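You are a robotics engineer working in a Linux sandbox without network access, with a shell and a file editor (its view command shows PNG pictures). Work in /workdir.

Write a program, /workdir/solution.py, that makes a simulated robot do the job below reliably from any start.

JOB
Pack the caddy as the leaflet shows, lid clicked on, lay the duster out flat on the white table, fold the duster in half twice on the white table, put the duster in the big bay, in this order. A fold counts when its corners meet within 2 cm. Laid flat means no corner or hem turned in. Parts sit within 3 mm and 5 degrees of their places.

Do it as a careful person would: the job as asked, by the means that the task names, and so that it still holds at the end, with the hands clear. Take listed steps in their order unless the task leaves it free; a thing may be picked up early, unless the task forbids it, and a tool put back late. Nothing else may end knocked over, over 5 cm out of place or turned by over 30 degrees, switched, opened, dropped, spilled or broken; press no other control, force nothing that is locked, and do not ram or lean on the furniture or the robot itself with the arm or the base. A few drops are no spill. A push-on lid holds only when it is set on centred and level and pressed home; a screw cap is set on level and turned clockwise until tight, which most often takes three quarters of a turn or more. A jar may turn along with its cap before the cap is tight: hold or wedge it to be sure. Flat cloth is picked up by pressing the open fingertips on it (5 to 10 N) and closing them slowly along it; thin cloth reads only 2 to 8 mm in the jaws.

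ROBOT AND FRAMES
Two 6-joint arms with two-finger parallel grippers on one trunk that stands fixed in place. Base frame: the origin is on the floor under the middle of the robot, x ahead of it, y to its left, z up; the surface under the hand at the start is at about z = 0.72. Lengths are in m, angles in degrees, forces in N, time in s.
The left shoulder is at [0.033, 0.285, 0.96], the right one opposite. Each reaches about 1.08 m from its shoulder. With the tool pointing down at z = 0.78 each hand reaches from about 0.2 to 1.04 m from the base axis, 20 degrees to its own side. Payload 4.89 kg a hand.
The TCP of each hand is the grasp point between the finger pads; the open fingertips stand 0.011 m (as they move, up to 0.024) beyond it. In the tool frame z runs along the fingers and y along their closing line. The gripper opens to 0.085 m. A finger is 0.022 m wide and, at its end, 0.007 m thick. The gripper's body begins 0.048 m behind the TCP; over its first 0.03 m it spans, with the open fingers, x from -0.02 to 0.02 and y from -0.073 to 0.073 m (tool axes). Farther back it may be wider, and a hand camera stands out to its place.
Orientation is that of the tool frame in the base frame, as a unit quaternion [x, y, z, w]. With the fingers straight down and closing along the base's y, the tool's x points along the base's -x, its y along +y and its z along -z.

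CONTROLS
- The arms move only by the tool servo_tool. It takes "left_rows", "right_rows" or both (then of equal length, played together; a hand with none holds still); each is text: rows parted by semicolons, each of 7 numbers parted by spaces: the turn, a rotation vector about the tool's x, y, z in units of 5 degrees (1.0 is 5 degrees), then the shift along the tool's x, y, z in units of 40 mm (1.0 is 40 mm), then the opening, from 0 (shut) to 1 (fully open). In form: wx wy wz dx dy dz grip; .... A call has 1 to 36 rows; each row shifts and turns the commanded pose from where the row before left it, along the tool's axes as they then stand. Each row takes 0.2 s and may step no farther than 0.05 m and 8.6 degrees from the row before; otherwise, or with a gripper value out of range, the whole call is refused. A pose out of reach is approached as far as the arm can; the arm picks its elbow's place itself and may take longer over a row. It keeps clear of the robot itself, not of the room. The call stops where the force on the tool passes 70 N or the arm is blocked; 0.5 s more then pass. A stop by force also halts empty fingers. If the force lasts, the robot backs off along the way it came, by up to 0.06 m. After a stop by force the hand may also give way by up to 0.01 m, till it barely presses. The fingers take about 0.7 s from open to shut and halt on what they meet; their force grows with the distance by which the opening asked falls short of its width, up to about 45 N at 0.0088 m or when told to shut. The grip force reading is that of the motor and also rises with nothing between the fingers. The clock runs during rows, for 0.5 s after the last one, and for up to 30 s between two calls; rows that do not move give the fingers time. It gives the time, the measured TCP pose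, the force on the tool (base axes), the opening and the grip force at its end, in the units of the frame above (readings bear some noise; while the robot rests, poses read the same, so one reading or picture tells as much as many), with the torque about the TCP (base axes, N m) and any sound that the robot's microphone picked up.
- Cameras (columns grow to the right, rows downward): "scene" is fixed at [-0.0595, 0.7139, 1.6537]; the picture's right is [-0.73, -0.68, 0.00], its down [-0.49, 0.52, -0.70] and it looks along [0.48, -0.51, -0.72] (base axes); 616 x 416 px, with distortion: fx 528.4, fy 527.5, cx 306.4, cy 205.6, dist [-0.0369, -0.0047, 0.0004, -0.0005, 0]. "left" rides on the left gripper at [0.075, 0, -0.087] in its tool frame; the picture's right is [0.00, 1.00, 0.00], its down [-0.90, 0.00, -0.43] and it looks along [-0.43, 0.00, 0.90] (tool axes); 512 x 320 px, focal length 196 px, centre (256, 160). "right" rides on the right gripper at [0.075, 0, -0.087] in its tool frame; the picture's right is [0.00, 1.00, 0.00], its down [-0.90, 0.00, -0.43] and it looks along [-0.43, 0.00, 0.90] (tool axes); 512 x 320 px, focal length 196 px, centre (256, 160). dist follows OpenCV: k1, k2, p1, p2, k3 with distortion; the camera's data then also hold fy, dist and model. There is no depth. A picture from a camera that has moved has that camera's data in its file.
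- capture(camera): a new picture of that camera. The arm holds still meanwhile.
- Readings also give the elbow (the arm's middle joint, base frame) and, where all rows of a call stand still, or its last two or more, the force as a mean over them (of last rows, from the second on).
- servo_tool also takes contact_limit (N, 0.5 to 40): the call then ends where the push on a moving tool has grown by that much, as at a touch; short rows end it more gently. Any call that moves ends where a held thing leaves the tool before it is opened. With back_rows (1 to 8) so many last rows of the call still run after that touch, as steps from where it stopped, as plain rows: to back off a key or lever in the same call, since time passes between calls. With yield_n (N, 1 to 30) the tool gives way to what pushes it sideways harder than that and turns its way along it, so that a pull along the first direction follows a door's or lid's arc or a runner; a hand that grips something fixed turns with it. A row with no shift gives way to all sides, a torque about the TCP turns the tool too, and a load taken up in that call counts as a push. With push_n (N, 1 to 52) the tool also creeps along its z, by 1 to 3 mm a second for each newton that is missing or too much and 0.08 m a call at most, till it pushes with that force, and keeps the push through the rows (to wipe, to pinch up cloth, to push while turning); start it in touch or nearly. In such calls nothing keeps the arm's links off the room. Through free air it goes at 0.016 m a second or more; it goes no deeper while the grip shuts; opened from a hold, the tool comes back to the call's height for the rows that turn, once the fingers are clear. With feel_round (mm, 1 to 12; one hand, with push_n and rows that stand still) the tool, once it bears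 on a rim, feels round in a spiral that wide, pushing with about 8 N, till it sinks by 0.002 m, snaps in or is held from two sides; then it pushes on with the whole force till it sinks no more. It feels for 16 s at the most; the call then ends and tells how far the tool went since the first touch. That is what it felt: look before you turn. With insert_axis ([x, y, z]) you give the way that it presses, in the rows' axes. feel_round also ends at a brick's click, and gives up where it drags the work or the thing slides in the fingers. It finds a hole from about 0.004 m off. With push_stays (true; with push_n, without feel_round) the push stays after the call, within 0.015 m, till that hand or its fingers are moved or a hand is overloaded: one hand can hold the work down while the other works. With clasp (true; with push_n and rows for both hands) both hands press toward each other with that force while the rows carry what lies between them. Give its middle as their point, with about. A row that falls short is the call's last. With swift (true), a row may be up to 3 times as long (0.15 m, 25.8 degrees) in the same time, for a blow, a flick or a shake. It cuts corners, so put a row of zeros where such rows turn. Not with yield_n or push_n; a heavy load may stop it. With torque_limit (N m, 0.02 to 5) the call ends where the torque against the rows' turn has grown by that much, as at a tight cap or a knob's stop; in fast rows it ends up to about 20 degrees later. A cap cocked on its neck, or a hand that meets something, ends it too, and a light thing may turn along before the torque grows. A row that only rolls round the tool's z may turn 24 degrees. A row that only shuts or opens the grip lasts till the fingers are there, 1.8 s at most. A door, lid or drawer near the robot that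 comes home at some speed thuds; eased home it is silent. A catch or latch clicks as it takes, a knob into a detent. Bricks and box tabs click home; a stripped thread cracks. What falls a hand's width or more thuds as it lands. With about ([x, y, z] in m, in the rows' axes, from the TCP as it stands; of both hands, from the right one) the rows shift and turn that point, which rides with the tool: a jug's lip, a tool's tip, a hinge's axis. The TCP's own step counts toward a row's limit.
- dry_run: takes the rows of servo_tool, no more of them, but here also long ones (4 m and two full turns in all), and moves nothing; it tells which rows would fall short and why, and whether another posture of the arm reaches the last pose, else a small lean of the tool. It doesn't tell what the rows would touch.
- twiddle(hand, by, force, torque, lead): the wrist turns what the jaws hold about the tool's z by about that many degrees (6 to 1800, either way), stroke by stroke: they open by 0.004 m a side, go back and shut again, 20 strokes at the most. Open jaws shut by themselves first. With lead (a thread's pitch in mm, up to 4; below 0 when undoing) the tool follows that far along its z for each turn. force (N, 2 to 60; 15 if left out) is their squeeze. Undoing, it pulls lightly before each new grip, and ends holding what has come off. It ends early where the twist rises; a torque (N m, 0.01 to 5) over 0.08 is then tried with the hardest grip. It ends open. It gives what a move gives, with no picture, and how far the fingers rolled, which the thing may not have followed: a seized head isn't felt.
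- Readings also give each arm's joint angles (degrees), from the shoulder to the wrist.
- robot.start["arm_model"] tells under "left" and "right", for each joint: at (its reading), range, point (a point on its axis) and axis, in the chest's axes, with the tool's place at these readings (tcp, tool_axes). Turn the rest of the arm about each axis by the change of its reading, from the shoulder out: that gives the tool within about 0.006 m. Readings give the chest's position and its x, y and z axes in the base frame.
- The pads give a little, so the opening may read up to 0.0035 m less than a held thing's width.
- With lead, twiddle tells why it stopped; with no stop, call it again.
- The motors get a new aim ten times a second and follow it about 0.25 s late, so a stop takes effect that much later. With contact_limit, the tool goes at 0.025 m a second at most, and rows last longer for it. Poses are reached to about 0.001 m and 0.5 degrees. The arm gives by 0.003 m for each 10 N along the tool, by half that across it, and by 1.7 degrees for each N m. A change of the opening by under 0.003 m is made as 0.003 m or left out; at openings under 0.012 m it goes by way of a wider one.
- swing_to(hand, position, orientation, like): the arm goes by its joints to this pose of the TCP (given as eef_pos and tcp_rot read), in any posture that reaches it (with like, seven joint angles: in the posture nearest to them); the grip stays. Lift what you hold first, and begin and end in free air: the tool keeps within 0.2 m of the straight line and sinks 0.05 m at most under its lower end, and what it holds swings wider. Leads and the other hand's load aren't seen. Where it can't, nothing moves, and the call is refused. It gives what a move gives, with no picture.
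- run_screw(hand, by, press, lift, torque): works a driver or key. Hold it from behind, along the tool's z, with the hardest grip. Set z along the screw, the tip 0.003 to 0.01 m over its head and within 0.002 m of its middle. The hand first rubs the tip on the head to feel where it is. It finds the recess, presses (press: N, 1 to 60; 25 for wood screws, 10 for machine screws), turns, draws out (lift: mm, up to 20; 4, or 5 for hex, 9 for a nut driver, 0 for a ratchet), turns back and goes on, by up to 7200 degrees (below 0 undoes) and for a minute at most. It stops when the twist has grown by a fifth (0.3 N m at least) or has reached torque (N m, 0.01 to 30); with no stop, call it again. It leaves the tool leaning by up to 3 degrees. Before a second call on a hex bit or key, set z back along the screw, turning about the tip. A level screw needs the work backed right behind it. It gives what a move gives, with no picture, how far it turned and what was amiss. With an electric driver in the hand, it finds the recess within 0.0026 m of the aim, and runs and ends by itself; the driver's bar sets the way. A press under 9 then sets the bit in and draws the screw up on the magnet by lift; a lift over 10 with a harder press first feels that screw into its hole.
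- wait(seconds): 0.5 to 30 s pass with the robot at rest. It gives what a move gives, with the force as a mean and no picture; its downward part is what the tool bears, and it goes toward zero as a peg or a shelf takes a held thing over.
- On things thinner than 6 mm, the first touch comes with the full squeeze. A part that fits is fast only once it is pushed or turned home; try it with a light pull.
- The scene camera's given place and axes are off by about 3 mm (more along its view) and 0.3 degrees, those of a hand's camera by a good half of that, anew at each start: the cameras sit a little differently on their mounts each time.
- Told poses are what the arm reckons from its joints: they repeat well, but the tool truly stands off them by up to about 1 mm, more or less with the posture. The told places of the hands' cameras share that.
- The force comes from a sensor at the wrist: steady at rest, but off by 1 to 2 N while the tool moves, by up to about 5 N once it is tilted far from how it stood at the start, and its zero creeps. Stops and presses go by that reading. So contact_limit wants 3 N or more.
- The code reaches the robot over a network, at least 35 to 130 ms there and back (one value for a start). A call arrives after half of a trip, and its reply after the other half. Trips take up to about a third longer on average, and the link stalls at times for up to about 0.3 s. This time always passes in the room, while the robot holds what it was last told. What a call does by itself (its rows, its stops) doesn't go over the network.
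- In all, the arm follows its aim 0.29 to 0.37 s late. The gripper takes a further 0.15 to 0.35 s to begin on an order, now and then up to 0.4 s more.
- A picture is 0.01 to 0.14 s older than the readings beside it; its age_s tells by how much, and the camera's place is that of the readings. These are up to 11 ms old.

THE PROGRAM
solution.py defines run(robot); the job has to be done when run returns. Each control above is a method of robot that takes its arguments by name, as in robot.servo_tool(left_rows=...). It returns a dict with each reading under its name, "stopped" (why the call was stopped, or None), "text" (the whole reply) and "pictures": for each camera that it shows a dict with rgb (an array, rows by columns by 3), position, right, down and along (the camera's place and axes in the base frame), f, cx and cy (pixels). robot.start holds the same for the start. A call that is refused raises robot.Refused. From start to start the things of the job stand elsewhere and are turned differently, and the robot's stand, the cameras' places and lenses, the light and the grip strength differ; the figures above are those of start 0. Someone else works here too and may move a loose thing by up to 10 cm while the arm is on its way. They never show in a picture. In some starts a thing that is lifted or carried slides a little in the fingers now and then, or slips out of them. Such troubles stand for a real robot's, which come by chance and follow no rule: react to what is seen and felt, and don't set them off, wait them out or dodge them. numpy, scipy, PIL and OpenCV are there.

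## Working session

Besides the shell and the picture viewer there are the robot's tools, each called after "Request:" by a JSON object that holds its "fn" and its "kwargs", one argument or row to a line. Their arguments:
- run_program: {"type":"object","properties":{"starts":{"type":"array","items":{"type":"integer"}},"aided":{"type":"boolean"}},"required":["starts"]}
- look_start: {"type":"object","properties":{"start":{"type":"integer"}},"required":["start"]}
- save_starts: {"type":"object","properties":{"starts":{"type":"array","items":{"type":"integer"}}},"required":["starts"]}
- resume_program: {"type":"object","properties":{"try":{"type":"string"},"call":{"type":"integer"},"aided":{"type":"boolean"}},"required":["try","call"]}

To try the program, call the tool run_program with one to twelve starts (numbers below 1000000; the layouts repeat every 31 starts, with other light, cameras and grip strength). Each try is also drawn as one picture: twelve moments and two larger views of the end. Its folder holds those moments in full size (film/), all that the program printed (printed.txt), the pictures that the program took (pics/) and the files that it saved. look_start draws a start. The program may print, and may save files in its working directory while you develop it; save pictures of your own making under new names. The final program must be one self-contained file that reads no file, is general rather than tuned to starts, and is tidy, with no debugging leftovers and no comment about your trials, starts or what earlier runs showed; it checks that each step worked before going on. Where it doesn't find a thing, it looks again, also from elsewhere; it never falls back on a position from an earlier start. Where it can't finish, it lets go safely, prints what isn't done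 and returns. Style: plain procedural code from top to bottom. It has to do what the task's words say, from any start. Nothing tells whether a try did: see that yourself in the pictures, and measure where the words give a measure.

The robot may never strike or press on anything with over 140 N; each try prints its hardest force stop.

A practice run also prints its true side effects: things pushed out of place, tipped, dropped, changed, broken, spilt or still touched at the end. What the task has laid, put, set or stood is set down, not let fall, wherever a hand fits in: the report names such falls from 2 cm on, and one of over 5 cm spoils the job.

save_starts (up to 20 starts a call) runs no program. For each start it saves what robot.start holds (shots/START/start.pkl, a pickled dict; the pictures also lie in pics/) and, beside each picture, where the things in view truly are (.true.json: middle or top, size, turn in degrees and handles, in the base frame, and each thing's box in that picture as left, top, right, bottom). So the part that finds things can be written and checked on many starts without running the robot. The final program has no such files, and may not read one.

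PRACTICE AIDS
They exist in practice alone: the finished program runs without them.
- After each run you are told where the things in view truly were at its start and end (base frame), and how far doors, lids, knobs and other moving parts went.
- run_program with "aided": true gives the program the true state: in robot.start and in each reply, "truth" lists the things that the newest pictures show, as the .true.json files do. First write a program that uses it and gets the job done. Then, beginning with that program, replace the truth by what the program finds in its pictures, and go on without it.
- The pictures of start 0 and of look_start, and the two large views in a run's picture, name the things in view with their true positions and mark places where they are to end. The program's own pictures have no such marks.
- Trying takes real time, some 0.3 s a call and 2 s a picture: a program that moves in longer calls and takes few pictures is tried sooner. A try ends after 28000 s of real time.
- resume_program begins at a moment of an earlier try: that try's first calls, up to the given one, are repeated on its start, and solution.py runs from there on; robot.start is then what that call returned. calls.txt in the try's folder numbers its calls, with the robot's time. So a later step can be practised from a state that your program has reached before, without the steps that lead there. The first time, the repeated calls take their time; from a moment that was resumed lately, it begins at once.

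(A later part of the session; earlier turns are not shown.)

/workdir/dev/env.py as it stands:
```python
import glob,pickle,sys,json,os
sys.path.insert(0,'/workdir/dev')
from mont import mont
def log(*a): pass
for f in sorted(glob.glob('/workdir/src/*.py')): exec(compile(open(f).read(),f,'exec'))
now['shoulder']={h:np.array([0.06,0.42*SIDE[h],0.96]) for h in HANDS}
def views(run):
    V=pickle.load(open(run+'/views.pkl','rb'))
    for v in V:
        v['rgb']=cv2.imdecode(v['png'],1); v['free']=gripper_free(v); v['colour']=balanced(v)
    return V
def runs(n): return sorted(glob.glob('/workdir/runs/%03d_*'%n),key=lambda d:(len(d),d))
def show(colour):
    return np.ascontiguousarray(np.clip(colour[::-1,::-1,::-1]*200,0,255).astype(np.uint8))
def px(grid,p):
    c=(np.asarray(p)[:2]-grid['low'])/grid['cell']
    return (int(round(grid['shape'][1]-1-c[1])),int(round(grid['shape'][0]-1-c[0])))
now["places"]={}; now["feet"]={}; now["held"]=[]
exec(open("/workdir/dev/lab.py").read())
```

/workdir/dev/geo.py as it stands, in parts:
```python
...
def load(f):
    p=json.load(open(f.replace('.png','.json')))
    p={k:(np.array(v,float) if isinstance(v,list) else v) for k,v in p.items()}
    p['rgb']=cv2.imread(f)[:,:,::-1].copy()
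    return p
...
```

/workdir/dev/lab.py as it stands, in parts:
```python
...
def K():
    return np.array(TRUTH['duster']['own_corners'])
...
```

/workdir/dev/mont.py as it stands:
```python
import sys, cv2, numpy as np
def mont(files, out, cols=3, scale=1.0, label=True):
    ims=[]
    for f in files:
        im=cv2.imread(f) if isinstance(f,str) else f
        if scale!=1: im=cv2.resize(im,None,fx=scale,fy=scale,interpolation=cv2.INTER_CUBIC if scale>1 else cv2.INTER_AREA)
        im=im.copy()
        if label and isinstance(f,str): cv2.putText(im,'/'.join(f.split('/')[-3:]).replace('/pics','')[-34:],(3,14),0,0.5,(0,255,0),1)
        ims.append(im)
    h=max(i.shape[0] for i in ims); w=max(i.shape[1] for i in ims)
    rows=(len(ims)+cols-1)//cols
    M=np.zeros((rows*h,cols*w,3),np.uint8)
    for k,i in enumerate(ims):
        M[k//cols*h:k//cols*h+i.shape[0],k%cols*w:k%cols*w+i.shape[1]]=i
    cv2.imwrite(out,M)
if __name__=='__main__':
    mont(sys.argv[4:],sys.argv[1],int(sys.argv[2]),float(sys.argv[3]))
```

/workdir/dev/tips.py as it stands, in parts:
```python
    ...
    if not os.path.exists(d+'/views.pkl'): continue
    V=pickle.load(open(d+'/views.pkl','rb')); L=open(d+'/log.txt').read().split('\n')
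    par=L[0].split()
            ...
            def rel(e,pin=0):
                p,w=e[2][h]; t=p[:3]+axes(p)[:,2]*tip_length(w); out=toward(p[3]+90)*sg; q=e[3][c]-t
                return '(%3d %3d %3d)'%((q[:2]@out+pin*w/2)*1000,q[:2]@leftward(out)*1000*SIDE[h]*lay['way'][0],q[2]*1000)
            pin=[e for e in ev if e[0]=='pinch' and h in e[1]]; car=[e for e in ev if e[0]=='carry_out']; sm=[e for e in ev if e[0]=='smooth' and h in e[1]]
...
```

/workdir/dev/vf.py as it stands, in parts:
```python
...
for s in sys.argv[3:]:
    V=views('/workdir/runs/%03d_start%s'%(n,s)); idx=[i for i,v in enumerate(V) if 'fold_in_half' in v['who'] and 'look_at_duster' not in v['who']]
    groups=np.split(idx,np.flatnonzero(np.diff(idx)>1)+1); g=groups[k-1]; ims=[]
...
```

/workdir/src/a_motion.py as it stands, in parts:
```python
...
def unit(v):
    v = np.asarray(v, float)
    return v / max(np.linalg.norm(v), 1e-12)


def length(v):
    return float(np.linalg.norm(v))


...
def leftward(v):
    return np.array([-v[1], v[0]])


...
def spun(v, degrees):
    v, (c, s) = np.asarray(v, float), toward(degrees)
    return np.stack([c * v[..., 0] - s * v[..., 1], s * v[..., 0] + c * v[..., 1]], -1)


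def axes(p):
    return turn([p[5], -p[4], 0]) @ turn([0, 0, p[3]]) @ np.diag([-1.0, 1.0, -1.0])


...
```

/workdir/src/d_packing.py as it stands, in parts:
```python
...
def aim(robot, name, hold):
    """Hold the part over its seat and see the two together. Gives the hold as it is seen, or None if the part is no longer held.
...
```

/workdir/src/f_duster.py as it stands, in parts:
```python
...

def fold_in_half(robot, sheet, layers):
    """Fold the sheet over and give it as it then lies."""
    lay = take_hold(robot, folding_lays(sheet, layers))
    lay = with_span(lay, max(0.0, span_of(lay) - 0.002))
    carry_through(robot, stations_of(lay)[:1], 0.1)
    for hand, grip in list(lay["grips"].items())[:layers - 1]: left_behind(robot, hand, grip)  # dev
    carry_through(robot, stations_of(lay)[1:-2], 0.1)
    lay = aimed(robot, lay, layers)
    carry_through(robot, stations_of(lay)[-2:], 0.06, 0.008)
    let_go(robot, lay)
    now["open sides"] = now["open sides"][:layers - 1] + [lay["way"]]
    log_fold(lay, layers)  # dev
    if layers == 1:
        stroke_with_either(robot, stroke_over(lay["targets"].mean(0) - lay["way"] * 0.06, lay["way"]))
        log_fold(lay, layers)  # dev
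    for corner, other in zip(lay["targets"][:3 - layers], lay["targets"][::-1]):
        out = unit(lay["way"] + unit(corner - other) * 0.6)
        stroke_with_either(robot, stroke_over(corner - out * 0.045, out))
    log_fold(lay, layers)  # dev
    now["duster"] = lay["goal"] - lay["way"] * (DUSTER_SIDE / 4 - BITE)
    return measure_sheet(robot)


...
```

View /workdir/view/a.png

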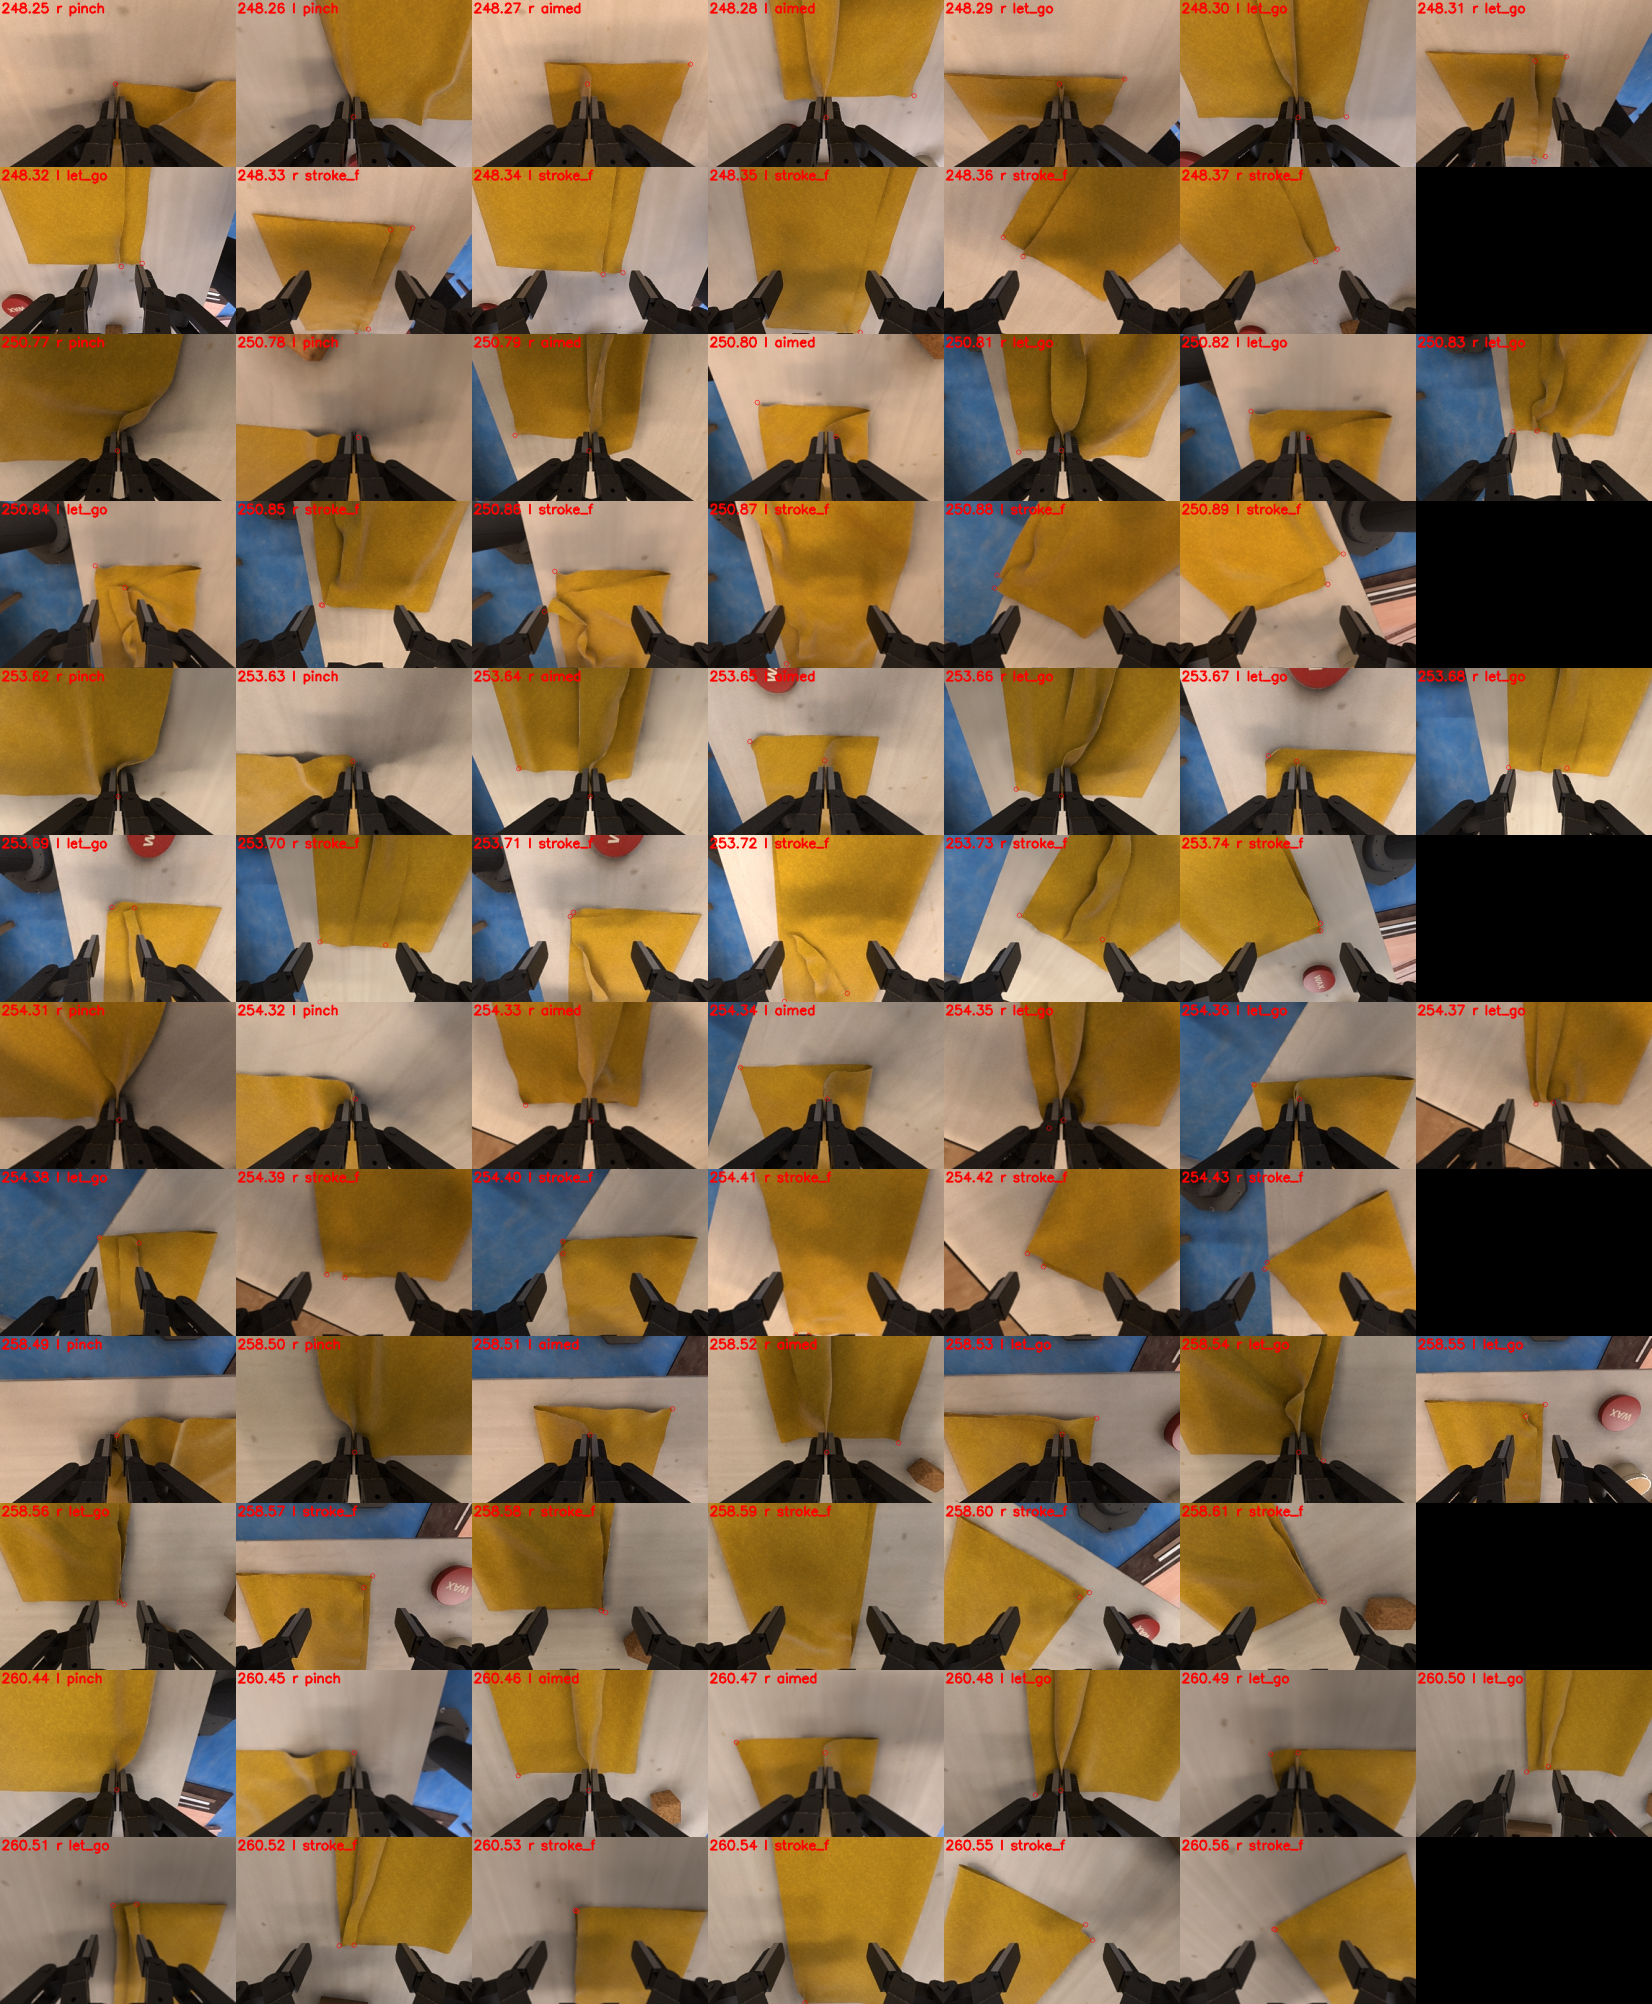

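```bash
cd /workdir/dev; cat > fe.py <<'E'
from env import *
import re
# fe.py run : per fold and hand: where the error arises
def parse(d):
    L=open(d+'/log.txt').read().split('\n'); ev=[]
    for i,l in enumerate(L):
        if l.startswith('#') and 'fold_in_half' in l and i+1<len(L) and L[i+1].startswith('   K'):
            w=l.split(); hands={m[0]:np.array([float(x) for x in m[1].replace('|',' ').split()]) for m in re.findall(r' ([LR])\d+\[([^\]]*)\]',l)}
            ev.append((w[2],hands,np.array(eval(L[i+1][5:]))/1000.,int(w[0][1:])))
        elif l.startswith('MEET fold'): ev.append(('END',None,None,0))
    return ev
for d in runs(int(sys.argv[1])):
    ev=parse(d); V=pickle.load(open(d+'/views.pkl','rb')); lays=[v['lay'] for v in V if 'lay' in v and 'targets' in v['lay']]
    groups=[[]]
    for e in ev:
        if e[0]=='END': groups.append([])
        else: groups[-1].append(e)
    for n,(g,lay) in enumerate(zip(groups,lays),1):
        if n!=int(sys.argv[2]) or not g: continue
        way=lay['way']; car=[e for e in g if e[0].startswith('carry')]; first=g[0]
        land=car[-1]; aim=car[-2] if len(car)>2 else car[0]
        if aim[1][list(aim[1])[0]][2]<0.775: aim=car[-3]
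        lets=[e for e in g if e[0].startswith('let_go')]; strokes=[e for e in g if e[0].startswith('stroke_flat<let_go')]; last=g[-1]
        for h,grip in lay['grips'].items():
            H=h[0].upper(); K0=first[2]
            tops=np.argsort(np.linalg.norm(K0[:,:2]-grip['at'],axis=1))[:n]
            rest=[i for i in np.argsort(np.linalg.norm(land[2][:,:2]-land[1][H][:2],axis=1)) if i not in tops][:n]
            p=land[1][H]; tip=(p[:3]+axes(p)[:,2]*0.024)[:2]
            side=unit(leftward(way)*np.sign(leftward(way)@(K0[tops[0],:2]-K0[:,:2].mean(0))))
            F=lambda v: '(%3d %3d)'%(round(v[:2]@way*1000),round(v[:2]@side*1000))
            G=lambda K,i: '(%3d %3d %2d)'%(round((K[i,:2]-tip)@way*1000),round((K[i,:2]-tip)@side*1000),round(K[i,2]*1000-720))
            for t,b in zip(tops,rest):
                print(d[-3:],H,'z0 %2d'%round(K0[t,2]*1000-720),'bite %2d'%round(-(K0[t,:2]-grip['at'])@way*1000),'| low slid: to aim',F(aim[2][b]-K0[b]),'land',F(land[2][b]-aim[2][b]),'after',F(last[2][b]-land[2][b]),'| tip: land',G(land[2],t),'open',G(lets[-1][2] if len(lets)<3 else lets[1][2],t),'stroked',G(strokes[-1][2],t),'end',G(last[2],t),'| low',G(last[2],b))
E
python3 fe.py 49 1; echo; python3 fe.py 49 2
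```

```text
Traceback (most recent call last):
  File "/workdir/dev/fe.py", line 13, in <module>
    ev=parse(d); V=pickle.load(open(d+'/views.pkl','rb')); lays=[v['lay'] for v in V if 'lay' in v and 'targets' in v['lay']]
  File "/workdir/dev/fe.py", line 9, in parse
    ev.append((w[2],hands,np.array(eval(L[i+1][5:]))/1000.,int(w[0][1:])))
                                   ~~~~^^^^^^^^^^^^
  File "<string>", line 1
    [[293, -473, 721], [324, -464, 726], [366, -149, 731], [334, -143, 721]] stopped in row 7 (right hand): the force on the tool passed its limit at 70 N (the readings are from after the stop); the commanded pose is now the measured one
                                                                             ^^^^^^^
SyntaxError: invalid syntax
Traceback (most recent call last):
  File "/workdir/dev/fe.py", line 13, in <module>
    ev=parse(d); V=pickle.load(open(d+'/views.pkl','rb')); lays=[v['lay'] for v in V if 'lay' in v and 'targets' in v['lay']]
  File "/workdir/dev/fe.py", line 9, in parse
    ev.append((w[2],hands,np.array(eval(L[i+1][5:]))/1000.,int(w[0][1:])))
                                   ~~~~^^^^^^^^^^^^
  File "<string>", line 1
    [[293, -473, 721], [324, -464, 726], [366, -149, 731], [334, -143, 721]] stopped in row 7 (right hand): the force on the tool passed its limit at 70 N (the readings are from after the stop); the commanded pose is now the measured one
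                                                                             ^^^^^^^
SyntaxError: invalid syntax
```

```bash
cd /workdir/dev; sed -i "s/eval(L\[i+1\]\[5:\])/eval(L[i+1][5:L[i+1].index(']]')+2])/" fe.py; python3 fe.py 49 1; echo; python3 fe.py 49 2; grep -B3 -h "passed its limit" ../runs/049_start248/log.txt ../runs/049_start250/log.txt | cut -c1-230
```

```text
248 R z0  1 bite 46 | low slid: to aim (-60   4) land ( 31   1) after ( 16  -3) | tip: land ( -1  24  5) open ( 24  28 17) stroked ( 53  25 11) end ( 48  27 11) | low ( 81  22  1)
248 L z0  1 bite 45 | low slid: to aim (-63   4) land ( 21  -2) after ( -6   5) | tip: land ( -1  18  8) open ( 24  18 18) stroked ( 25  21 12) end ( 18  22 12) | low ( 52  28  1)
249 R z0  1 bite 48 | low slid: to aim ( -3   2) land (  0   0) after (  4  -2) | tip: land ( -1  22  8) open ( 30  21 15) stroked ( 31  23 11) end ( 31  18 11) | low ( 30  13  8)
249 L z0  1 bite 37 | low slid: to aim ( -6   3) land ( 13  -2) after ( 11   7) | tip: land ( -1   7  7) open ( 37  12 13) stroked ( 38  13  4) end ( 56  19  2) | low ( 50  31  0)
250 R z0  6 bite 44 | low slid: to aim ( -2   5) land ( 14  -2) after ( 34  11) | tip: land (  0  16  8) open ( 15   7 27) stroked ( 47  12 17) end ( 77  38 19) | low ( 85  31  2)
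250 L z0 10 bite 46 | low slid: to aim (-16   0) land ( 20   2) after ( -7 -13) | tip: land (-12   0  6) open ( 10   4 18) stroked ( 79 -26  1) end ( 72  -8  1) | low ( 40  18  1)
252 L z0  4 bite 44 | low slid: to aim (  3   0) land (  7   0) after ( -3  -1) | tip: land ( -1   9 22) open ( 36  20  5) stroked ( 38  24  1) end ( 35  24  2) | low ( 35  30  1)
252 R z0  1 bite 48 | low slid: to aim (  0   0) land (  4   1) after ( -3   0) | tip: land ( -1  23  8) open ( 26  22 16) stroked ( 26  23 13) end ( 25  24 13) | low ( 23  22 10)
253 R z0  9 bite 45 | low slid: to aim (  0   2) land ( 23   0) after (  2   0) | tip: land (  0  14 26) open (-33  26  4) stroked (-47  20  3) end (-58  -2  2) | low ( 58  25  1)
253 L z0  1 bite 47 | low slid: to aim ( -7  -3) land (  2   1) after ( -1   2) | tip: land ( -1  15  8) open ( -4  21  9) stroked ( 29  18  8) end ( 29  20  8) | low ( 25  27 11)
254 R z0  1 bite 43 | low slid: to aim ( -8   6) land ( -3  -1) after (  4  11) | tip: land ( -1  20  7) open ( -8  20 17) stroked ( 48  24  7) end ( 45  25  9) | low ( 18  33  6)
254 L z0  1 bite 42 | low slid: to aim (  6  -5) land ( 16  -5) after ( -7   4) | tip: land (  0  11  7) open ( -8  18  3) stroked ( 43  13 16) end ( 48  26  0) | low ( 41  27  0)
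257 R z0 15 bite 39 | low slid: to aim ( -1   0) land ( 13  -4) after ( -8   6) | tip: land ( -8  21 18) open ( 27  19 16) stroked ( 36  24  1) end ( 33  25  1) | low ( 41  22  5)
257 L z0  1 bite 47 | low slid: to aim ( -1   2) land (  0   1) after ( 48  10) | tip: land ( -1  21 10) open (  6  26 21) stroked ( 75  23  5) end ( 70  24  7) | low ( 71  31  5)
258 L z0  1 bite 40 | low slid: to aim (  1  -1) land (  4  -1) after ( -3  -1) | tip: land (  0  12 12) open (  9  13 16) stroked ( 23  16 15) end ( 20  17 16) | low ( 34  25  1)
258 R z0  5 bite 44 | low slid: to aim ( -5   2) land (  1   0) after ( -2   5) | tip: land (  0  16  7) open ( 21  17 17) stroked ( 24  19 14) end ( 22  24 14) | low ( 26  29 11)
259 L z0  5 bite 44 | low slid: to aim ( -1   3) land (  5   0) after (  2   0) | tip: land ( -1   7 27) open ( 26  12 18) stroked ( 43  26  8) end ( 41  25  1) | low ( 36  21  1)
259 R z0  5 bite 42 | low slid: to aim ( -6   2) land (  5  -3) after ( -2  11) | tip: land (  0   9 13) open ( 14   4 32) stroked ( 47  16 10) end ( 45  19  0) | low ( 33  26  0)
260 L z0  1 bite 47 | low slid: to aim ( -5   4) land (  3   0) after ( -4   0) | tip: land ( -1  20 10) open ( -6  21  3) stroked ( 17  14 26) end ( 39  19 16) | low ( 25  29  1)
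260 R z0  1 bite 47 | low slid: to aim ( -2  -1) land (  1   0) after (  1   1) | tip: land (  0  27  8) open ( -5  30 14) stroked ( 24  28 17) end ( 26  30 11) | low ( 27  28 10)

248 R z0 11 bite 47 | low slid: to aim ( -7  -3) land ( 14   0) after (  0  -2) | tip: land ( -6 -30 22) open ( 27 -30 22) stroked ( 54 -26  1) end ( 53 -24  6) | low ( 48 -28  2)
248 R z0  1 bite 45 | low slid: to aim ( -7  -2) land ( 13   0) after ( -1  -3) | tip: land (-23 -57 12) open ( 28 -62 14) stroked ( 31 -67  3) end ( 31 -68  3) | low ( 48 -60  1)
249 R z0  8 bite 35 | low slid: to aim ( -6   3) land (  3   0) after (  9   2) | tip: land (-20  48 25) open ( 29  60  9) stroked ( 38  60  6) end ( 39  66  5) | low ( 57  41  1)
249 R z0 11 bite 40 | low slid: to aim ( -6   2) land (  3   0) after (  5   7) | tip: land (  2  26 35) open ( 43  29  3) stroked ( 45  28  4) end ( 50  32  4) | low ( 47  53  2)
250 L z0 19 bite 44 | low slid: to aim (-13   0) land (  5   1) after (  1   0) | tip: land (-16 -30 30) open ( 54 -37  4) stroked ( 59 -49  4) end ( 60 -51  3) | low ( 45 -42  1)
250 L z0  2 bite 38 | low slid: to aim (-13   0) land ( 17   5) after (  1   0) | tip: land (-21 -46 15) open ( 33 -57 16) stroked ( 36 -62  2) end ( 38 -65  6) | low ( 26 -65  1)
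252 R z0 10 bite 40 | low slid: to aim (  0   0) land ( 13   0) after (  1   5) | tip: land (-21  38 26) open ( 34  43 18) stroked ( 40  59 12) end ( 48  64  1) | low ( 52  69  1)
252 R z0 13 bite 42 | low slid: to aim (  0   0) land ( 13  -1) after (  0   2) | tip: land (  7  50 47) open ( 41  58  8) stroked ( 41  60  5) end ( 44  63  1) | low ( 57  65  0)
253 R z0  2 bite  9 | low slid: to aim ( -5  -2) land (  4   1) after (  0  -1) | tip: land ( 29  17 16) open ( 35  15  3) stroked ( 32  15  3) end ( 32  16  3) | low ( 39 -58  9)
253 R z0  1 bite 47 | low slid: to aim ( -5  -2) land (  6   1) after ( -1   1) | tip: land (-11 -59 16) open ( 27 -57 20) stroked ( 31 -57 17) end ( 34 -57 12) | low ( 32 -61  7)
254 R z0  6 bite 47 | low slid: to aim ( -5  -1) land (  2   0) after (  0   1) | tip: land (  0 -23  7) open ( 23 -26 20) stroked ( 34 -32 10) end ( 36 -30 12) | low ( 42 -51  1)
254 R z0  9 bite 37 | low slid: to aim ( -6  -1) land (  4   1) after (  2   0) | tip: land ( 16 -58 35) open ( 40 -61  6) stroked ( 40 -61  5) end ( 41 -60  4) | low ( 43 -55  5)
257 L z0  1 bite 48 | low slid: to aim ( -2  -1) land (  6   0) after (  1  -3) | tip: land (  2 -54 21) open (  3 -58 19) stroked ( 34 -21 31) end ( 55 -56  1) | low ( 42 -61  1)
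257 L z0  5 bite 45 | low slid: to aim ( -2  -1) land (  6   0) after (  0  -2) | tip: land (  4 -62 22) open (  5 -65 19) stroked ( 29 -52 32) end ( 44 -69  1) | low ( 48 -62  1)
258 L z0 14 bite 39 | low slid: to aim ( -8  -1) land (  2   2) after (  3  -8) | tip: land (  2 -59 34) open ( 27 -62 11) stroked ( 26 -62 10) end ( 28 -63  6) | low ( 35 -55  9)
258 L z0 11 bite 45 | low slid: to aim ( -8  -1) land (  1   0) after (  0   0) | tip: land (  4 -33 40) open ( 27 -57 12) stroked ( 27 -62 12) end ( 29 -65  7) | low ( 39 -63  1)
259 R z0  7 bite 44 | low slid: to aim ( -3  -2) land (  2  -1) after ( 23  -7) | tip: land (-25 -22  9) open ( -9 -27 30) stroked ( 62 -27 15) end ( 57 -35 20) | low ( 36 -61  0)
259 R z0  2 bite 39 | low slid: to aim ( -3  -1) land (  7  -3) after ( 24  -7) | tip: land ( -6 -46 49) open ( 34 -66  8) stroked ( 65 -72  3) end ( 68 -75  5) | low ( 46 -67  1)
260 R z0 10 bite 47 | low slid: to aim ( -5   0) land (  3  -1) after ( -4   1) | tip: land (-28  52 21) open ( 29  61 11) stroked ( 28  65  6) end ( 27  66  2) | low ( 41  48  1)
260 R z0 11 bite 49 | low slid: to aim ( -7   1) land (  3   2) after ( -3   3) | tip: land (-21  59 21) open ( 42  60  3) stroked ( 39  62  2) end ( 38  63  1) | low ( 31  69  1)
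   K [[288, -465, 721], [321, -471, 730], [370, -142, 732], [338, -136, 721]]
SHARE right 0.0009 0.3567 [-1.0, 0.7, 11.3] 0.0009
#157 290.7 pinch<take_hold<fold_in_half {'push_n': 12}  R15[0.3549 -0.4498 0.7452|-8.0 0.5 1.2] F[1.5, -0.5, 0.7] w0.0256 T[0.06, 0.15, 0.04]
   K [[293, -473, 721], [324, -464, 726], [366, -149, 731], [334, -143, 721]] stopped in row 7 (right hand): the force on the tool passed its limit at 70 N (the readings are from after the stop); the commanded pose is now the meas
--
   K [[677, -59, 721], [374, -77, 730], [437, -392, 720], [699, -261, 721]]
SHARE right 0.0001 0.4999 [-1.5, -1.4, 11.9] 0.0009
#268 479.2 pinch<take_hold<lay_out_flat {'push_n': 12}  R15[0.4307 -0.3265 0.7454|15.9 -0.2 0.6] F[1.0, 0.4, 0.7] w0.0024 T[-0.07, 0.1, -0.02]
   K [[676, -60, 721], [373, -79, 730], [417, -343, 720], [698, -260, 721]] stopped in row 15 (right hand): the force on the tool passed its limit at 70 N (the readings are from after the stop); the commanded pose is now the measu
```

```bash
cd /workdir; for r in 016 017 018 019 020 047; do echo -n "$r: "; for d in runs/${r}_start*; do grep -h "^MEET" $d/log.txt 2>/dev/null | cut -c1-70 | awk -v s=${d##*start} '{printf "%s:%s ", s, $0}' | sed 's/MEET //g' | cut -c1-0; done; echo; done; grep -h -E "^(MEET|FOLD)" runs/019_start173/log.txt runs/020_start18[0-3]/log.txt | cut -c1-150; grep -n "def fold" -A48 dev/f_old.py | head -130
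```

```text
016: 
017: 
018: 
019: 
020: 
047: 
MEET flat [325, 327, 331, 335, 465, 467] 0.99 0.73
MEET fold1 [3, 10, 329, 331, 335, 338] 0.5 0.736
440:def folding_lays(sheet, ways, gap):
441-    """Lays that take the middle line across the sheet's length, so that its two halves hang together."""
442-    middles = (sheet["corners"] + np.roll(sheet["corners"], -1, axis=0)) / 2
443-    lays = []
444-    for i in np.flatnonzero(sheet["sides"] > sheet["sides"].max() - 0.05):
445-        line = unit(middles[i] - middles[i - 2])
446-        ends = {"left": middles[i] - line * FOLD_INSET, "right": middles[i - 2] + line * (FOLD_INSET + 0.004)}
447-        grips = {hand: {"at": at, "out": leftward(line), "gap": gap, "scoop": False} for hand, at in ends.items()}
448-        for preference, way in enumerate(ways):
449-            for lead in (leftward(line), -leftward(line)):
450-                lay = plan_lay(grips, lead, toward(way), now["spot"] + toward(way) * 0.06, DUSTER_SIDE / 2 - gap / 2,
451-                               tip=FOLD_TIP, flap=0.0, stroke=0.0, slack=0.004, run=0.26)
452-                if lay:
453-                    lays.append(dict(lay, cost=lay["cost"] + preference / 2, note=(way,)))
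454-    return lays
455-
456-
457:def fold_in_half(robot, sheet, ways, gap, least):
458-    for _ in range(3):
459-        lay = first_possible(robot, folding_lays(sheet, ways, gap))
460-        if lay is None:
461-            raise Trouble("the duster's middle line is out of reach")
462-        log_lay(lay)  # dev
463-        reach_for(robot, lay)
464-        pinch_together(robot, lay)
465-        if all(least < width(hand) < 0.0055 for hand in HANDS):
466-            carry_out(robot, lay)
467-            slip_off(robot, lay)
468-            now["spine"] = lay["way"]
469-            return measure_sheet(robot)
470-        log("TROUBLE", "fold pinch no good")  # dev
471-        for hand in HANDS:
472-            smooth(robot, hand, np.zeros(2), gap + 0.006)
473-        move(robot, {hand: leaned_to_reach(hand, raised(where(hand), 0.04)) for hand in HANDS})
474-        sheet = measure_sheet(robot)
475-    raise Trouble("the duster could not be pinched for folding")
476-
477-
478-# ---------------------------------------------------------------- into the bay
479-
480-def put_in_bay(robot, sheet):
481-    """Take the folded duster by its last fold and draw it down into the bay."""
482-    caddy = now["places"]["caddy"]
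483-    middles = (sheet["corners"] + np.roll(sheet["corners"], -1, axis=0)) / 2
484-    i = int(np.argmax(middles @ now["spine"]))
485-    out = -leftward(unit(sheet["corners"][i - 3] - sheet["corners"][i]))
486-    grip = {"at": middles[i] - out * BAY_BITE, "out": out, "gap": BAY_BITE + 0.014, "scoop": True}
487-    ways = [toward(caddy[2] - 90), toward(caddy[2] + 90)]
488-    lays = [plan_lay({"left": grip}, out, way, in_base(caddy, BAY_MIDDLE) + way * 0.063, 0.2, run=0.24, floor=0.725,
489-                     tip=BAY_TIP, flap=0.0, stroke=0.0, note=(0,)) for way in ways]
490-    lay = first_possible(robot, lays)
491-    if lay is None:
492-        raise Trouble("the folded duster is out of reach")
493-    log_lay(lay)  # dev
494-    reach_for(robot, lay)
495-    carry_out(robot, scoop_in_turn(robot, lay))
496-    set_jaws(robot, ["left"], 0.022)
497-    move(robot, {"left": raised(where("left"), 0.1)}, speed=0.08)
498-    look_over(robot, in_base(caddy, BAY_MIDDLE), 0.42)cut: invalid decreasing range
Try 'cut --help' for more information.
cut: invalid decreasing range
Try 'cut --help' for more information.
cut: invalid decreasing range
Try 'cut --help' for more information.
cut: invalid decreasing range
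Try 'cut --help' for more information.
cut: invalid decreasing range
Try 'cut --help' for more information.
cut: invalid decreasing range
Try 'cut --help' for more information.
cut: invalid decreasing range
Try 'cut --help' for more information.
cut: invalid decreasing range
Try 'cut --help' for more information.
cut: invalid decreasing range
Try 'cut --help' for more information.
cut: invalid decreasing range
Try 'cut --help' for more information.
cut: invalid decreasing range
Try 'cut --help' for more information.
cut: invalid decreasing range
Try 'cut --help' for more information.
cut: invalid decreasing range
Try 'cut --help' for more information.
cut: invalid decreasing range
Try 'cut --help' for more information.
cut: invalid decreasing range
Try 'cut --help' for more information.
cut: invalid decreasing range
Try 'cut --help' for more information.
cut: invalid decreasing range
Try 'cut --help' for more information.
cut: invalid decreasing range
Try 'cut --help' for more information.
cut: invalid decreasing range
Try 'cut --help' for more information.
cut: invalid decreasing range
Try 'cut --help' for more information.
cut: invalid decreasing range
Try 'cut --help' for more information.
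cut: invalid decreasing range
Try 'cut --help' for more information.
cut: invalid decreasing range
Try 'cut --help' for more information.
cut: invalid decreasing range
Try 'cut --help' for more information.
cut: invalid decreasing range
Try 'cut --help' for more information.
cut: invalid decreasing range
Try 'cut --help' for more information.
cut: invalid decreasing range
Try 'cut --help' for more information.
cut: invalid decreasing range
Try 'cut --help' for more information.
cut: invalid decreasing range
Try 'cut --help' for more information.
cut: invalid decreasing range
Try 'cut --help' for more information.
cut: invalid decreasing range
Try 'cut --help' for more information.
cut: invalid decreasing range
Try 'cut --help' for more information.
cut: invalid decreasing range
Try 'cut --help' for more information.
cut: invalid decreasing range
Try 'cut --help' for more information.
cut: invalid decreasing range
Try 'cut --help' for more information.
cut: invalid decreasing range
Try 'cut --help' for more information.
cut: invalid decreasing range
Try 'cut --help' for more information.
cut: invalid decreasing range
Try 'cut --help' for more information.
cut: invalid decreasing range
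Try 'cut --help' for more information.
cut: invalid decreasing range
Try 'cut --help' for more information.
cut: invalid decreasing range
Try 'cut --help' for more information.
cut: invalid decreasing range
Try 'cut --help' for more information.
cut: invalid decreasing range
Try 'cut --help' for more information.
cut: invalid decreasing range
Try 'cut --help' for more information.
cut: invalid decreasing range
Try 'cut --help' for more information.
cut: invalid decreasing range
Try 'cut --help' for more information.
cut: invalid decreasing range
Try 'cut --help' for more information.
cut: invalid decreasing range
Try 'cut --help' for more information.
cut: invalid decreasing range
Try 'cut --help' for more information.
cut: invalid decreasing range
Try 'cut --help' for more information.
cut: invalid decreasing range
Try 'cut --help' for more information.
cut: invalid decreasing range
Try 'cut --help' for more information.
cut: invalid decreasing range
Try 'cut --help' for more information.
cut: invalid decreasing range
Try 'cut --help' for more information.
cut: invalid decreasing range
Try 'cut --help' for more information.
cut: invalid decreasing range
Try 'cut --help' for more information.
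cut: invalid decreasing range
Try 'cut --help' for more information.
cut: invalid decreasing range
Try 'cut --help' for more information.
cut: invalid decreasing range
Try 'cut --help' for more information.
cut: invalid decreasing range
Try 'cut --help' for more information.
cut: invalid decreasing range
Try 'cut --help' for more information.
cut: invalid decreasing range
Try 'cut --help' for more information.
```

```bash
cd /workdir; for r in 017 018 019 020 021; do echo -n "$r: "; for d in runs/${r}_start*; do [ -f $d/log.txt ] && python3 - $d <<'P'
import sys,re
d=sys.argv[1]; t=open(d+'/log.txt').read()+(open(d+'/printed.txt').read() if __import__('os').path.exists(d+'/printed.txt') else '')
m=re.search(r'fold ?1[^\[\n]*(\[[^\]]*\])',t); n=re.search(r'fold ?2[^\[\n]*(\[[^\]]*\])',t)
if m: print(d[-3:],eval(m.group(1))[:2],eval(n.group(1))[-1] if n else '',end=' | ')
P
done 2>/dev/null; echo; done; ls runs | cut -c1-3 | uniq -c | awk '{printf "%s:%s ", $2,$1}'
```

```text
017: 125 [5, 16] 97 | 
018: 155 [1, 7] 17 | 157 [10, 13] 35 | 158 [6, 26] 175 | 161 [10, 19] 44 | 164 [5, 18] 55 | 
019: 170 [9, 22] 136 | 172 [14, 43]  | 173 [3, 10]  | 175 [8, 14] 35 | 
020: 189 [37, 50] 206 | 
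021: 
003:1 004:1 005:1 006:3 007:6 008:5 009:1 010:8 011:8 012:6 013:12 014:6 015:1 016:8 017:10 018:12 019:12 020:12 021:1 022:1 023:1 024:1 025:1 026:1 027:1 028:1 029:1 030:1 031:1 032:1 033:1 034:1 035:1 036:1 037:1 038:1 039:1 040:1 041:1 042:1 043:1 044:1 045:1 046:1 047:8 048:12 049:12 
```

```bash
cd /workdir/dev; cat > be.py <<'E'
from env import *
import re
for s in sys.argv[2:]:
    d='/workdir/runs/%03d_start%s'%(int(sys.argv[1]),s); L=open(d+'/log.txt').read().split('\n'); last=None; print(s,[l for l in L if l.startswith('PARAMS')])
    V=pickle.load(open(d+'/views.pkl','rb')); lay=[v['lay'] for v in V if 'lay' in v][-1]; out=lay['grips']['left']['out']; order=None
    for i,l in enumerate(L):
        if l.startswith('#') and 'put_in_bay' in l and L[i+1].startswith('   K'):
            K=np.array(eval(L[i+1][5:L[i+1].index(']]')+2]),float); who=l.split()[2].split('<')[0]
            if last is not None and np.abs(K-last).max()<2: continue
            last=K; p=np.array([float(x) for x in re.findall(r' L\d+\[([^\]]*)\]',l)[0].replace('|',' ').split()]) if ' L' in l else None
            if p is None: continue
            if order is None: order=np.argsort(K[:,2]); y0=p[3]
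            o=spun(out,p[3]-lay['poses']['left'][3]); k=K[order]; m=k.mean(0)
            print('  %-14s'%who[:14],'spread %3d'%max(length(a-b) for a in K for b in K),' '.join('(%3d %3d %3d)'%((q-m)[:2]@o,(q-m)[:2]@leftward(o),q[2]-720) for q in k))
E
python3 be.py 49 252 254 257 258; python3 vb.py 2>&1 | tail -1; cat vb.py
```

```text
252 ['PARAMS 1 1 0.045']
  take_hold      spread  12 (  5   0   1) (  2  -1   3) ( -6   2   4) ( -2   0   5)
  pinch          spread  39 (  0  -3   2) ( 10  10  10) ( -2   0  35) ( -7  -8  40)
  pinch          spread  38 (  2  -2   4) (  9  11  13) ( -2   0  36) ( -8  -7  41)
  carry_through  spread  43 (  3  -2  39) (  9  12  54) ( -3  -3  75) ( -8  -6  81)
  carry_through  spread  45 (  3  -2 227) (  9  10 242) ( -4  -3 264) ( -9  -5 271)
  carry_through  spread  47 ( -1  -3   8) ( 10   7  18) ( -2  -1  48) ( -5  -3  55)
  let_go         spread  36 (-18   0  10) (  2   0   7) (  5   0  23) ( 11   1  30)
  stroke_flat    spread  30 (-15   0  13) (  4   1   7) (  2  -1  29) (  9   0  31)
  stroke_flat    spread  25 (-13   1  16) (  2   0  13) (  0  -1  16) ( 11   0  17)
  look_over      spread  25 (-13   0  15) (  2   0  12) (  0  -1  16) ( 11   0  17)
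254 ['PARAMS 1 1 0.045']
  take_hold      spread  31 (  1   1   1) (  0  11   5) (  2   6   6) ( -4 -18  12)
  pinch          spread  37 ( -4   2   0) (  5  10  15) (  5   0  13) ( -6 -13  34)
  pinch          spread  42 ( -2   1   1) (  5  11  16) (  4   2  15) ( -6 -14  40)
  carry_through  spread  42 ( -4   1  37) (  5  11  52) (  4   2  51) ( -4 -15  76)
  carry_through  spread  43 ( -3   0 224) (  3  10 237) (  4   1 233) ( -3 -12 266)
  carry_through  spread  44 ( -2  -1  10) (  3  11  23) (  4   3  20) ( -4 -13  53)
  let_go         spread  33 ( -1   1   7) (  0  11   7) (  0   4   8) (  0 -16  27)
  stroke_flat    spread  33 ( -1   1   7) (  0  10   7) (  1   3   7) (  0 -16  27)
  stroke_flat    spread  28 ( -2   1   7) (  0  10   7) (  0   3   8) (  2 -15  17)
  look_over      spread  29 (  1   2   7) ( 10   0   7) (  3   0   8) (-15  -2  20)
257 ['PARAMS 1 1 0.0']
  take_hold      spread  20 (  1  -1   1) (  3   8   2) ( -3   2   2) (  0  -8  14)
  press_evenly   spread  22 (  3  -2   2) (  4   8  12) ( -2   0   6) ( -5  -6  22)
  pinch          spread  34 ( -2   0   4) (  4   6  37) ( -1  -1  14) (  0  -5  31)
  pinch          spread  34 (  0   0   6) (  1   7  40) (  0  -1  16) ( -1  -5  33)
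  carry_through  spread  34 (  0   0  45) (  1   7  79) (  0  -1  55) (  0  -5  72)
  carry_through  spread  35 (  0   0 250) (  1   9 284) (  0  -1 260) (  0  -7 277)
  carry_through  spread  35 (  0   0  16) (  1   9  50) (  0  -2  28) ( -1  -7  43)
  let_go         spread  26 ( -3  -2  13) ( 10   9  33) ( -2  -1  17) ( -4  -5  35)
  stroke_flat    spread  26 ( -4  -3  13) ( 10  10  31) ( -2  -1  16) ( -3  -5  35)
  stroke_flat    spread  30 ( -8  -4  11) ( 15  13   8) ( -8  -1  10) (  2  -8  16)
258 ['PARAMS 0 0 0.0']
  take_hold      spread  11 (  5   2   1) ( -2  -3   6) (  0  -5   7) ( -2   5   8)
  pinch          spread  20 (  0   3  15) (  0  -5  18) (  0  -4  10) (  1   5  28)
  pinch          spread  19 (  0   4  17) (  0  -5  19) (  0  -4  12) (  0   5  29)
  carry_through  spread  20 (  0   4  56) (  0  -6  59) (  0  -4  51) (  0   6  69)
  carry_through  spread  21 (  0   3 253) (  0  -4 256) (  0  -5 248) (  0   6 266)
  carry_through  spread  20 (  0   3  27) (  0  -4  31) (  0  -5  23) (  0   6  40)
  let_go         spread  14 (  3   4  21) ( -4  -4  28) (  3  -3  24) ( -3   3  29)
  let_go         spread  14 (  0   3  15) ( -1  -3  18) (  4  -4  14) ( -2   5  21)
  stroke_flat    spread  14 (  0   2   7) ( -1  -3  12) (  3  -4   8) ( -2   5  15)
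  stroke_flat    spread  19 (  1   5   6) ( -3  -5   7) (  4  -8   7) ( -3   8   7)
  look_over      spread  19 (  4   2   7) ( -5   0   8) ( -2  -9   7) (  4   8  10)
IndexError: list index out of range
from env import *
# vb.py run... : close-ups of lab runs, one row a run
ims=[]; n=int(sys.argv[1])
for r in sys.argv[2:]:
    V=views(runs(int(r))[0])[-n:]
    for i,v in enumerate(V):
        im=np.ascontiguousarray(v['rgb'][20:300,96:416,::-1]); cv2.putText(im,'%s %s'%(r,v['who'][0]),(2,14),0,0.5,(0,0,255),1); ims.append(im)
    ims+= [np.zeros_like(ims[0])]*(n-len(V))
mont(ims,'/workdir/view/a.png',n,0.85)
```

```bash
cd /workdir/dev; cat vc.py; grep -h "^SHEET2" ../runs/049_*/log.txt | awk '$2>0.9' | cut -c1-220 | head -12; for d in ../runs/049_*; do grep -h "^MEET flat" $d/log.txt | cut -c1-60; done; python3 vc.py 049 0.3 256 251 259 252 253 250
```

```text
from env import *
# cloth views of a run: vc.py run [scale] [starts...]
n=int(sys.argv[1]); sc=float(sys.argv[2]) if len(sys.argv)>2 else 0.4
rows=[]
for d in runs(n):
    if len(sys.argv)>3 and d.split('start')[1] not in sys.argv[3:]: continue
    ims=[]; V=views(d)
    for i,v in enumerate(V):
        if 'duster' not in v['truth'] or 'look_at_duster' not in v['who']: continue
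        if i+1<len(V) and 'look_at_duster' in V[i+1]['who'] and V[i+1]['call']-v['call']<=3 and 'lay' not in v: continue
        t=v['truth']['duster']; c=np.array(t['centre'][:2]); g=make_grid(c-[0.21,0.23],c+[0.21,0.23],0.001)
        im=show(from_above(v,g,CLOTH_Z)[0])
        for k in t['own_corners']: cv2.circle(im,px(g,k),6,(0,0,255) if k[2]<0.7235 else (255,0,255),2)
        if 'lay' in v:
            for h,gr in v['lay']['grips'].items(): cv2.line(im,px(g,gr['at']),px(g,gr['at']+gr['out']*gr['gap']),(255,0,0) if h=='left' else (0,120,0),4)
            cv2.putText(im,'%s'%heading(v['lay']['way']).__round__(),(2,410),0,0.9,(0,0,0),2)
        cv2.putText(im,'%s.%d %.2f'%(d.split('start')[1],i,t['lies_open']),(2,24),0,0.9,(0,0,0),2)
        ims.append(im)
    if ims: rows.append(ims)
w=min(int(3.3/sc),max(map(len,rows))); rows=[r[k:k+w] for r in rows for k in range(0,len(r),w)]
mont([r[i] if i<len(r) else np.zeros_like(rows[0][0]) for r in rows for i in range(w)],'/workdir/view/a.png',w,sc)
SHEET2 0.9793 [0.3261, 0.3281, 0.3266, 0.3249] [0.0004, 0.0018, 0.0032, 0.0083] h [-9.0, -9.0, -11.0, -4.0] true [1.0, 1.0, 1.0, 3.0] [[-5.0, -3.0], [0.0, -6.0], [0.0, 0.0], [-3.0, -4.0]]
SHEET2 0.9889 [0.3262, 0.3262, 0.3313, 0.3304] [0.0038, 0.0083, 0.0008, 0.0081] h [4.0, 9.0, 1.0, 3.0] true [1.0, 10.0, 1.0, 1.0] [[-4.0, -2.0], [-10.0, 4.0], [2.0, 3.0], [-2.0, -8.0]]
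SHEET2 0.9585 [0.3234, 0.3255, 0.3238, 0.3246] [0.0085, 0.0069, 0.0048, 0.0051] h [13.0, 5.0, 7.0, 7.0] true [1.0, 7.0, 6.0, 10.0] [[4.0, 2.0], [-1.0, 2.0], [-1.0, -2.0], [1.0, -2.0]]
SHEET2 0.9639 [0.3255, 0.3282, 0.3242, 0.3212] [0.0032, 0.0086, 0.0032, 0.0024] h [-13.0, -8.0, -12.0, -11.0] true [1.0, 14.0, 3.0, 4.0] [[-3.0, -2.0], [-3.0, 6.0], [3.0, 3.0], [1.0, 5.0]]
SHEET2 0.9921 [0.3343, 0.3301, 0.3248, 0.3282] [0.0096, 0.0043, 0.0053, 0.0077] h [19.0, 7.0, 13.0, 7.0] true [16.0, 1.0, 9.0, 1.0] [[10.0, -7.0], [2.0, -3.0], [0.0, 4.0], [2.0, -7.0]]
SHEET2 0.9601 [0.3281, 0.327, 0.3192, 0.3232] [0.0056, 0.0055, 0.0078, 0.0086] h [-9.0, -0.0, -6.0, -9.0] true [1.0, 17.0, 1.0, 1.0] [[-1.0, 3.0], [6.0, 12.0], [-1.0, -3.0], [-2.0, -2.0]]
SHEET2 0.9611 [0.3216, 0.3266, 0.3252, 0.3218] [0.0015, 0.0031, 0.0025, 0.0069] h [-3.0, 5.0, -6.0, 5.0] true [11.0, 15.0, 1.0, 20.0] [[-6.0, -0.0], [-6.0, -1.0], [2.0, 1.0], [4.0, -3.0]]
SHEET2 0.9852 [0.3272, 0.3261, 0.3298, 0.3326] [0.0082, 0.0059, 0.0052, 0.0034] h [-10.0, -12.0, -9.0, 4.0] true [1.0, 1.0, 5.0, 13.0] [[2.0, 1.0], [-3.0, 5.0], [-1.0, 1.0], [-1.0, 0.0]]
SHEET2 0.9537 [0.3283, 0.3246, 0.3206, 0.3228] [0.0055, 0.0073, 0.0076, 0.0073] h [3.0, -4.0, -1.0, 1.0] true [5.0, 5.0, 5.0, 1.0] [[1.0, 3.0], [3.0, 3.0], [2.0, 6.0], [-4.0, 1.0]]
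SHEET2 0.9782 [0.3211, 0.3259, 0.3315, 0.326] [0.0005, 0.0024, 0.0038, 0.004] h [-9.0, -5.0, -5.0, -11.0] true [1.0, 13.0, 8.0, 1.0] [[-3.0, -7.0], [5.0, -3.0], [-1.0, 4.0], [-1.0, -0.0]]
MEET flat [323, 330, 332, 334, 466, 467] z[1, 1, 1, 3] 0.98 
MEET flat [320, 324, 325, 334, 452, 469] z[1, 10, 1, 1] 0.99
MEET flat [322, 323, 324, 326, 458, 458] z[10, 6, 7, 1] 0.98
MEET flat [325, 326, 326, 328, 456, 467] z[3, 4, 1, 14] 0.98
MEET flat [314, 321, 328, 330, 453, 462] z[1, 9, 1, 16] 0.98
MEET flat [314, 320, 321, 324, 431, 473] z[1, 1, 1, 17] 0.97
MEET flat [250, 265, 299, 303, 322, 455] z[6, 10, 1, 14] 0.8
MEET flat [319, 322, 324, 330, 455, 460] z[11, 20, 1, 15] 0.
MEET flat [324, 328, 329, 330, 461, 467] z[5, 1, 1, 13] 0.99
MEET flat [316, 317, 324, 328, 453, 456] z[1, 5, 5, 5] 0.96 
MEET flat [329, 332, 333, 333, 469, 470] z[1, 13, 8, 1] 0.98
```

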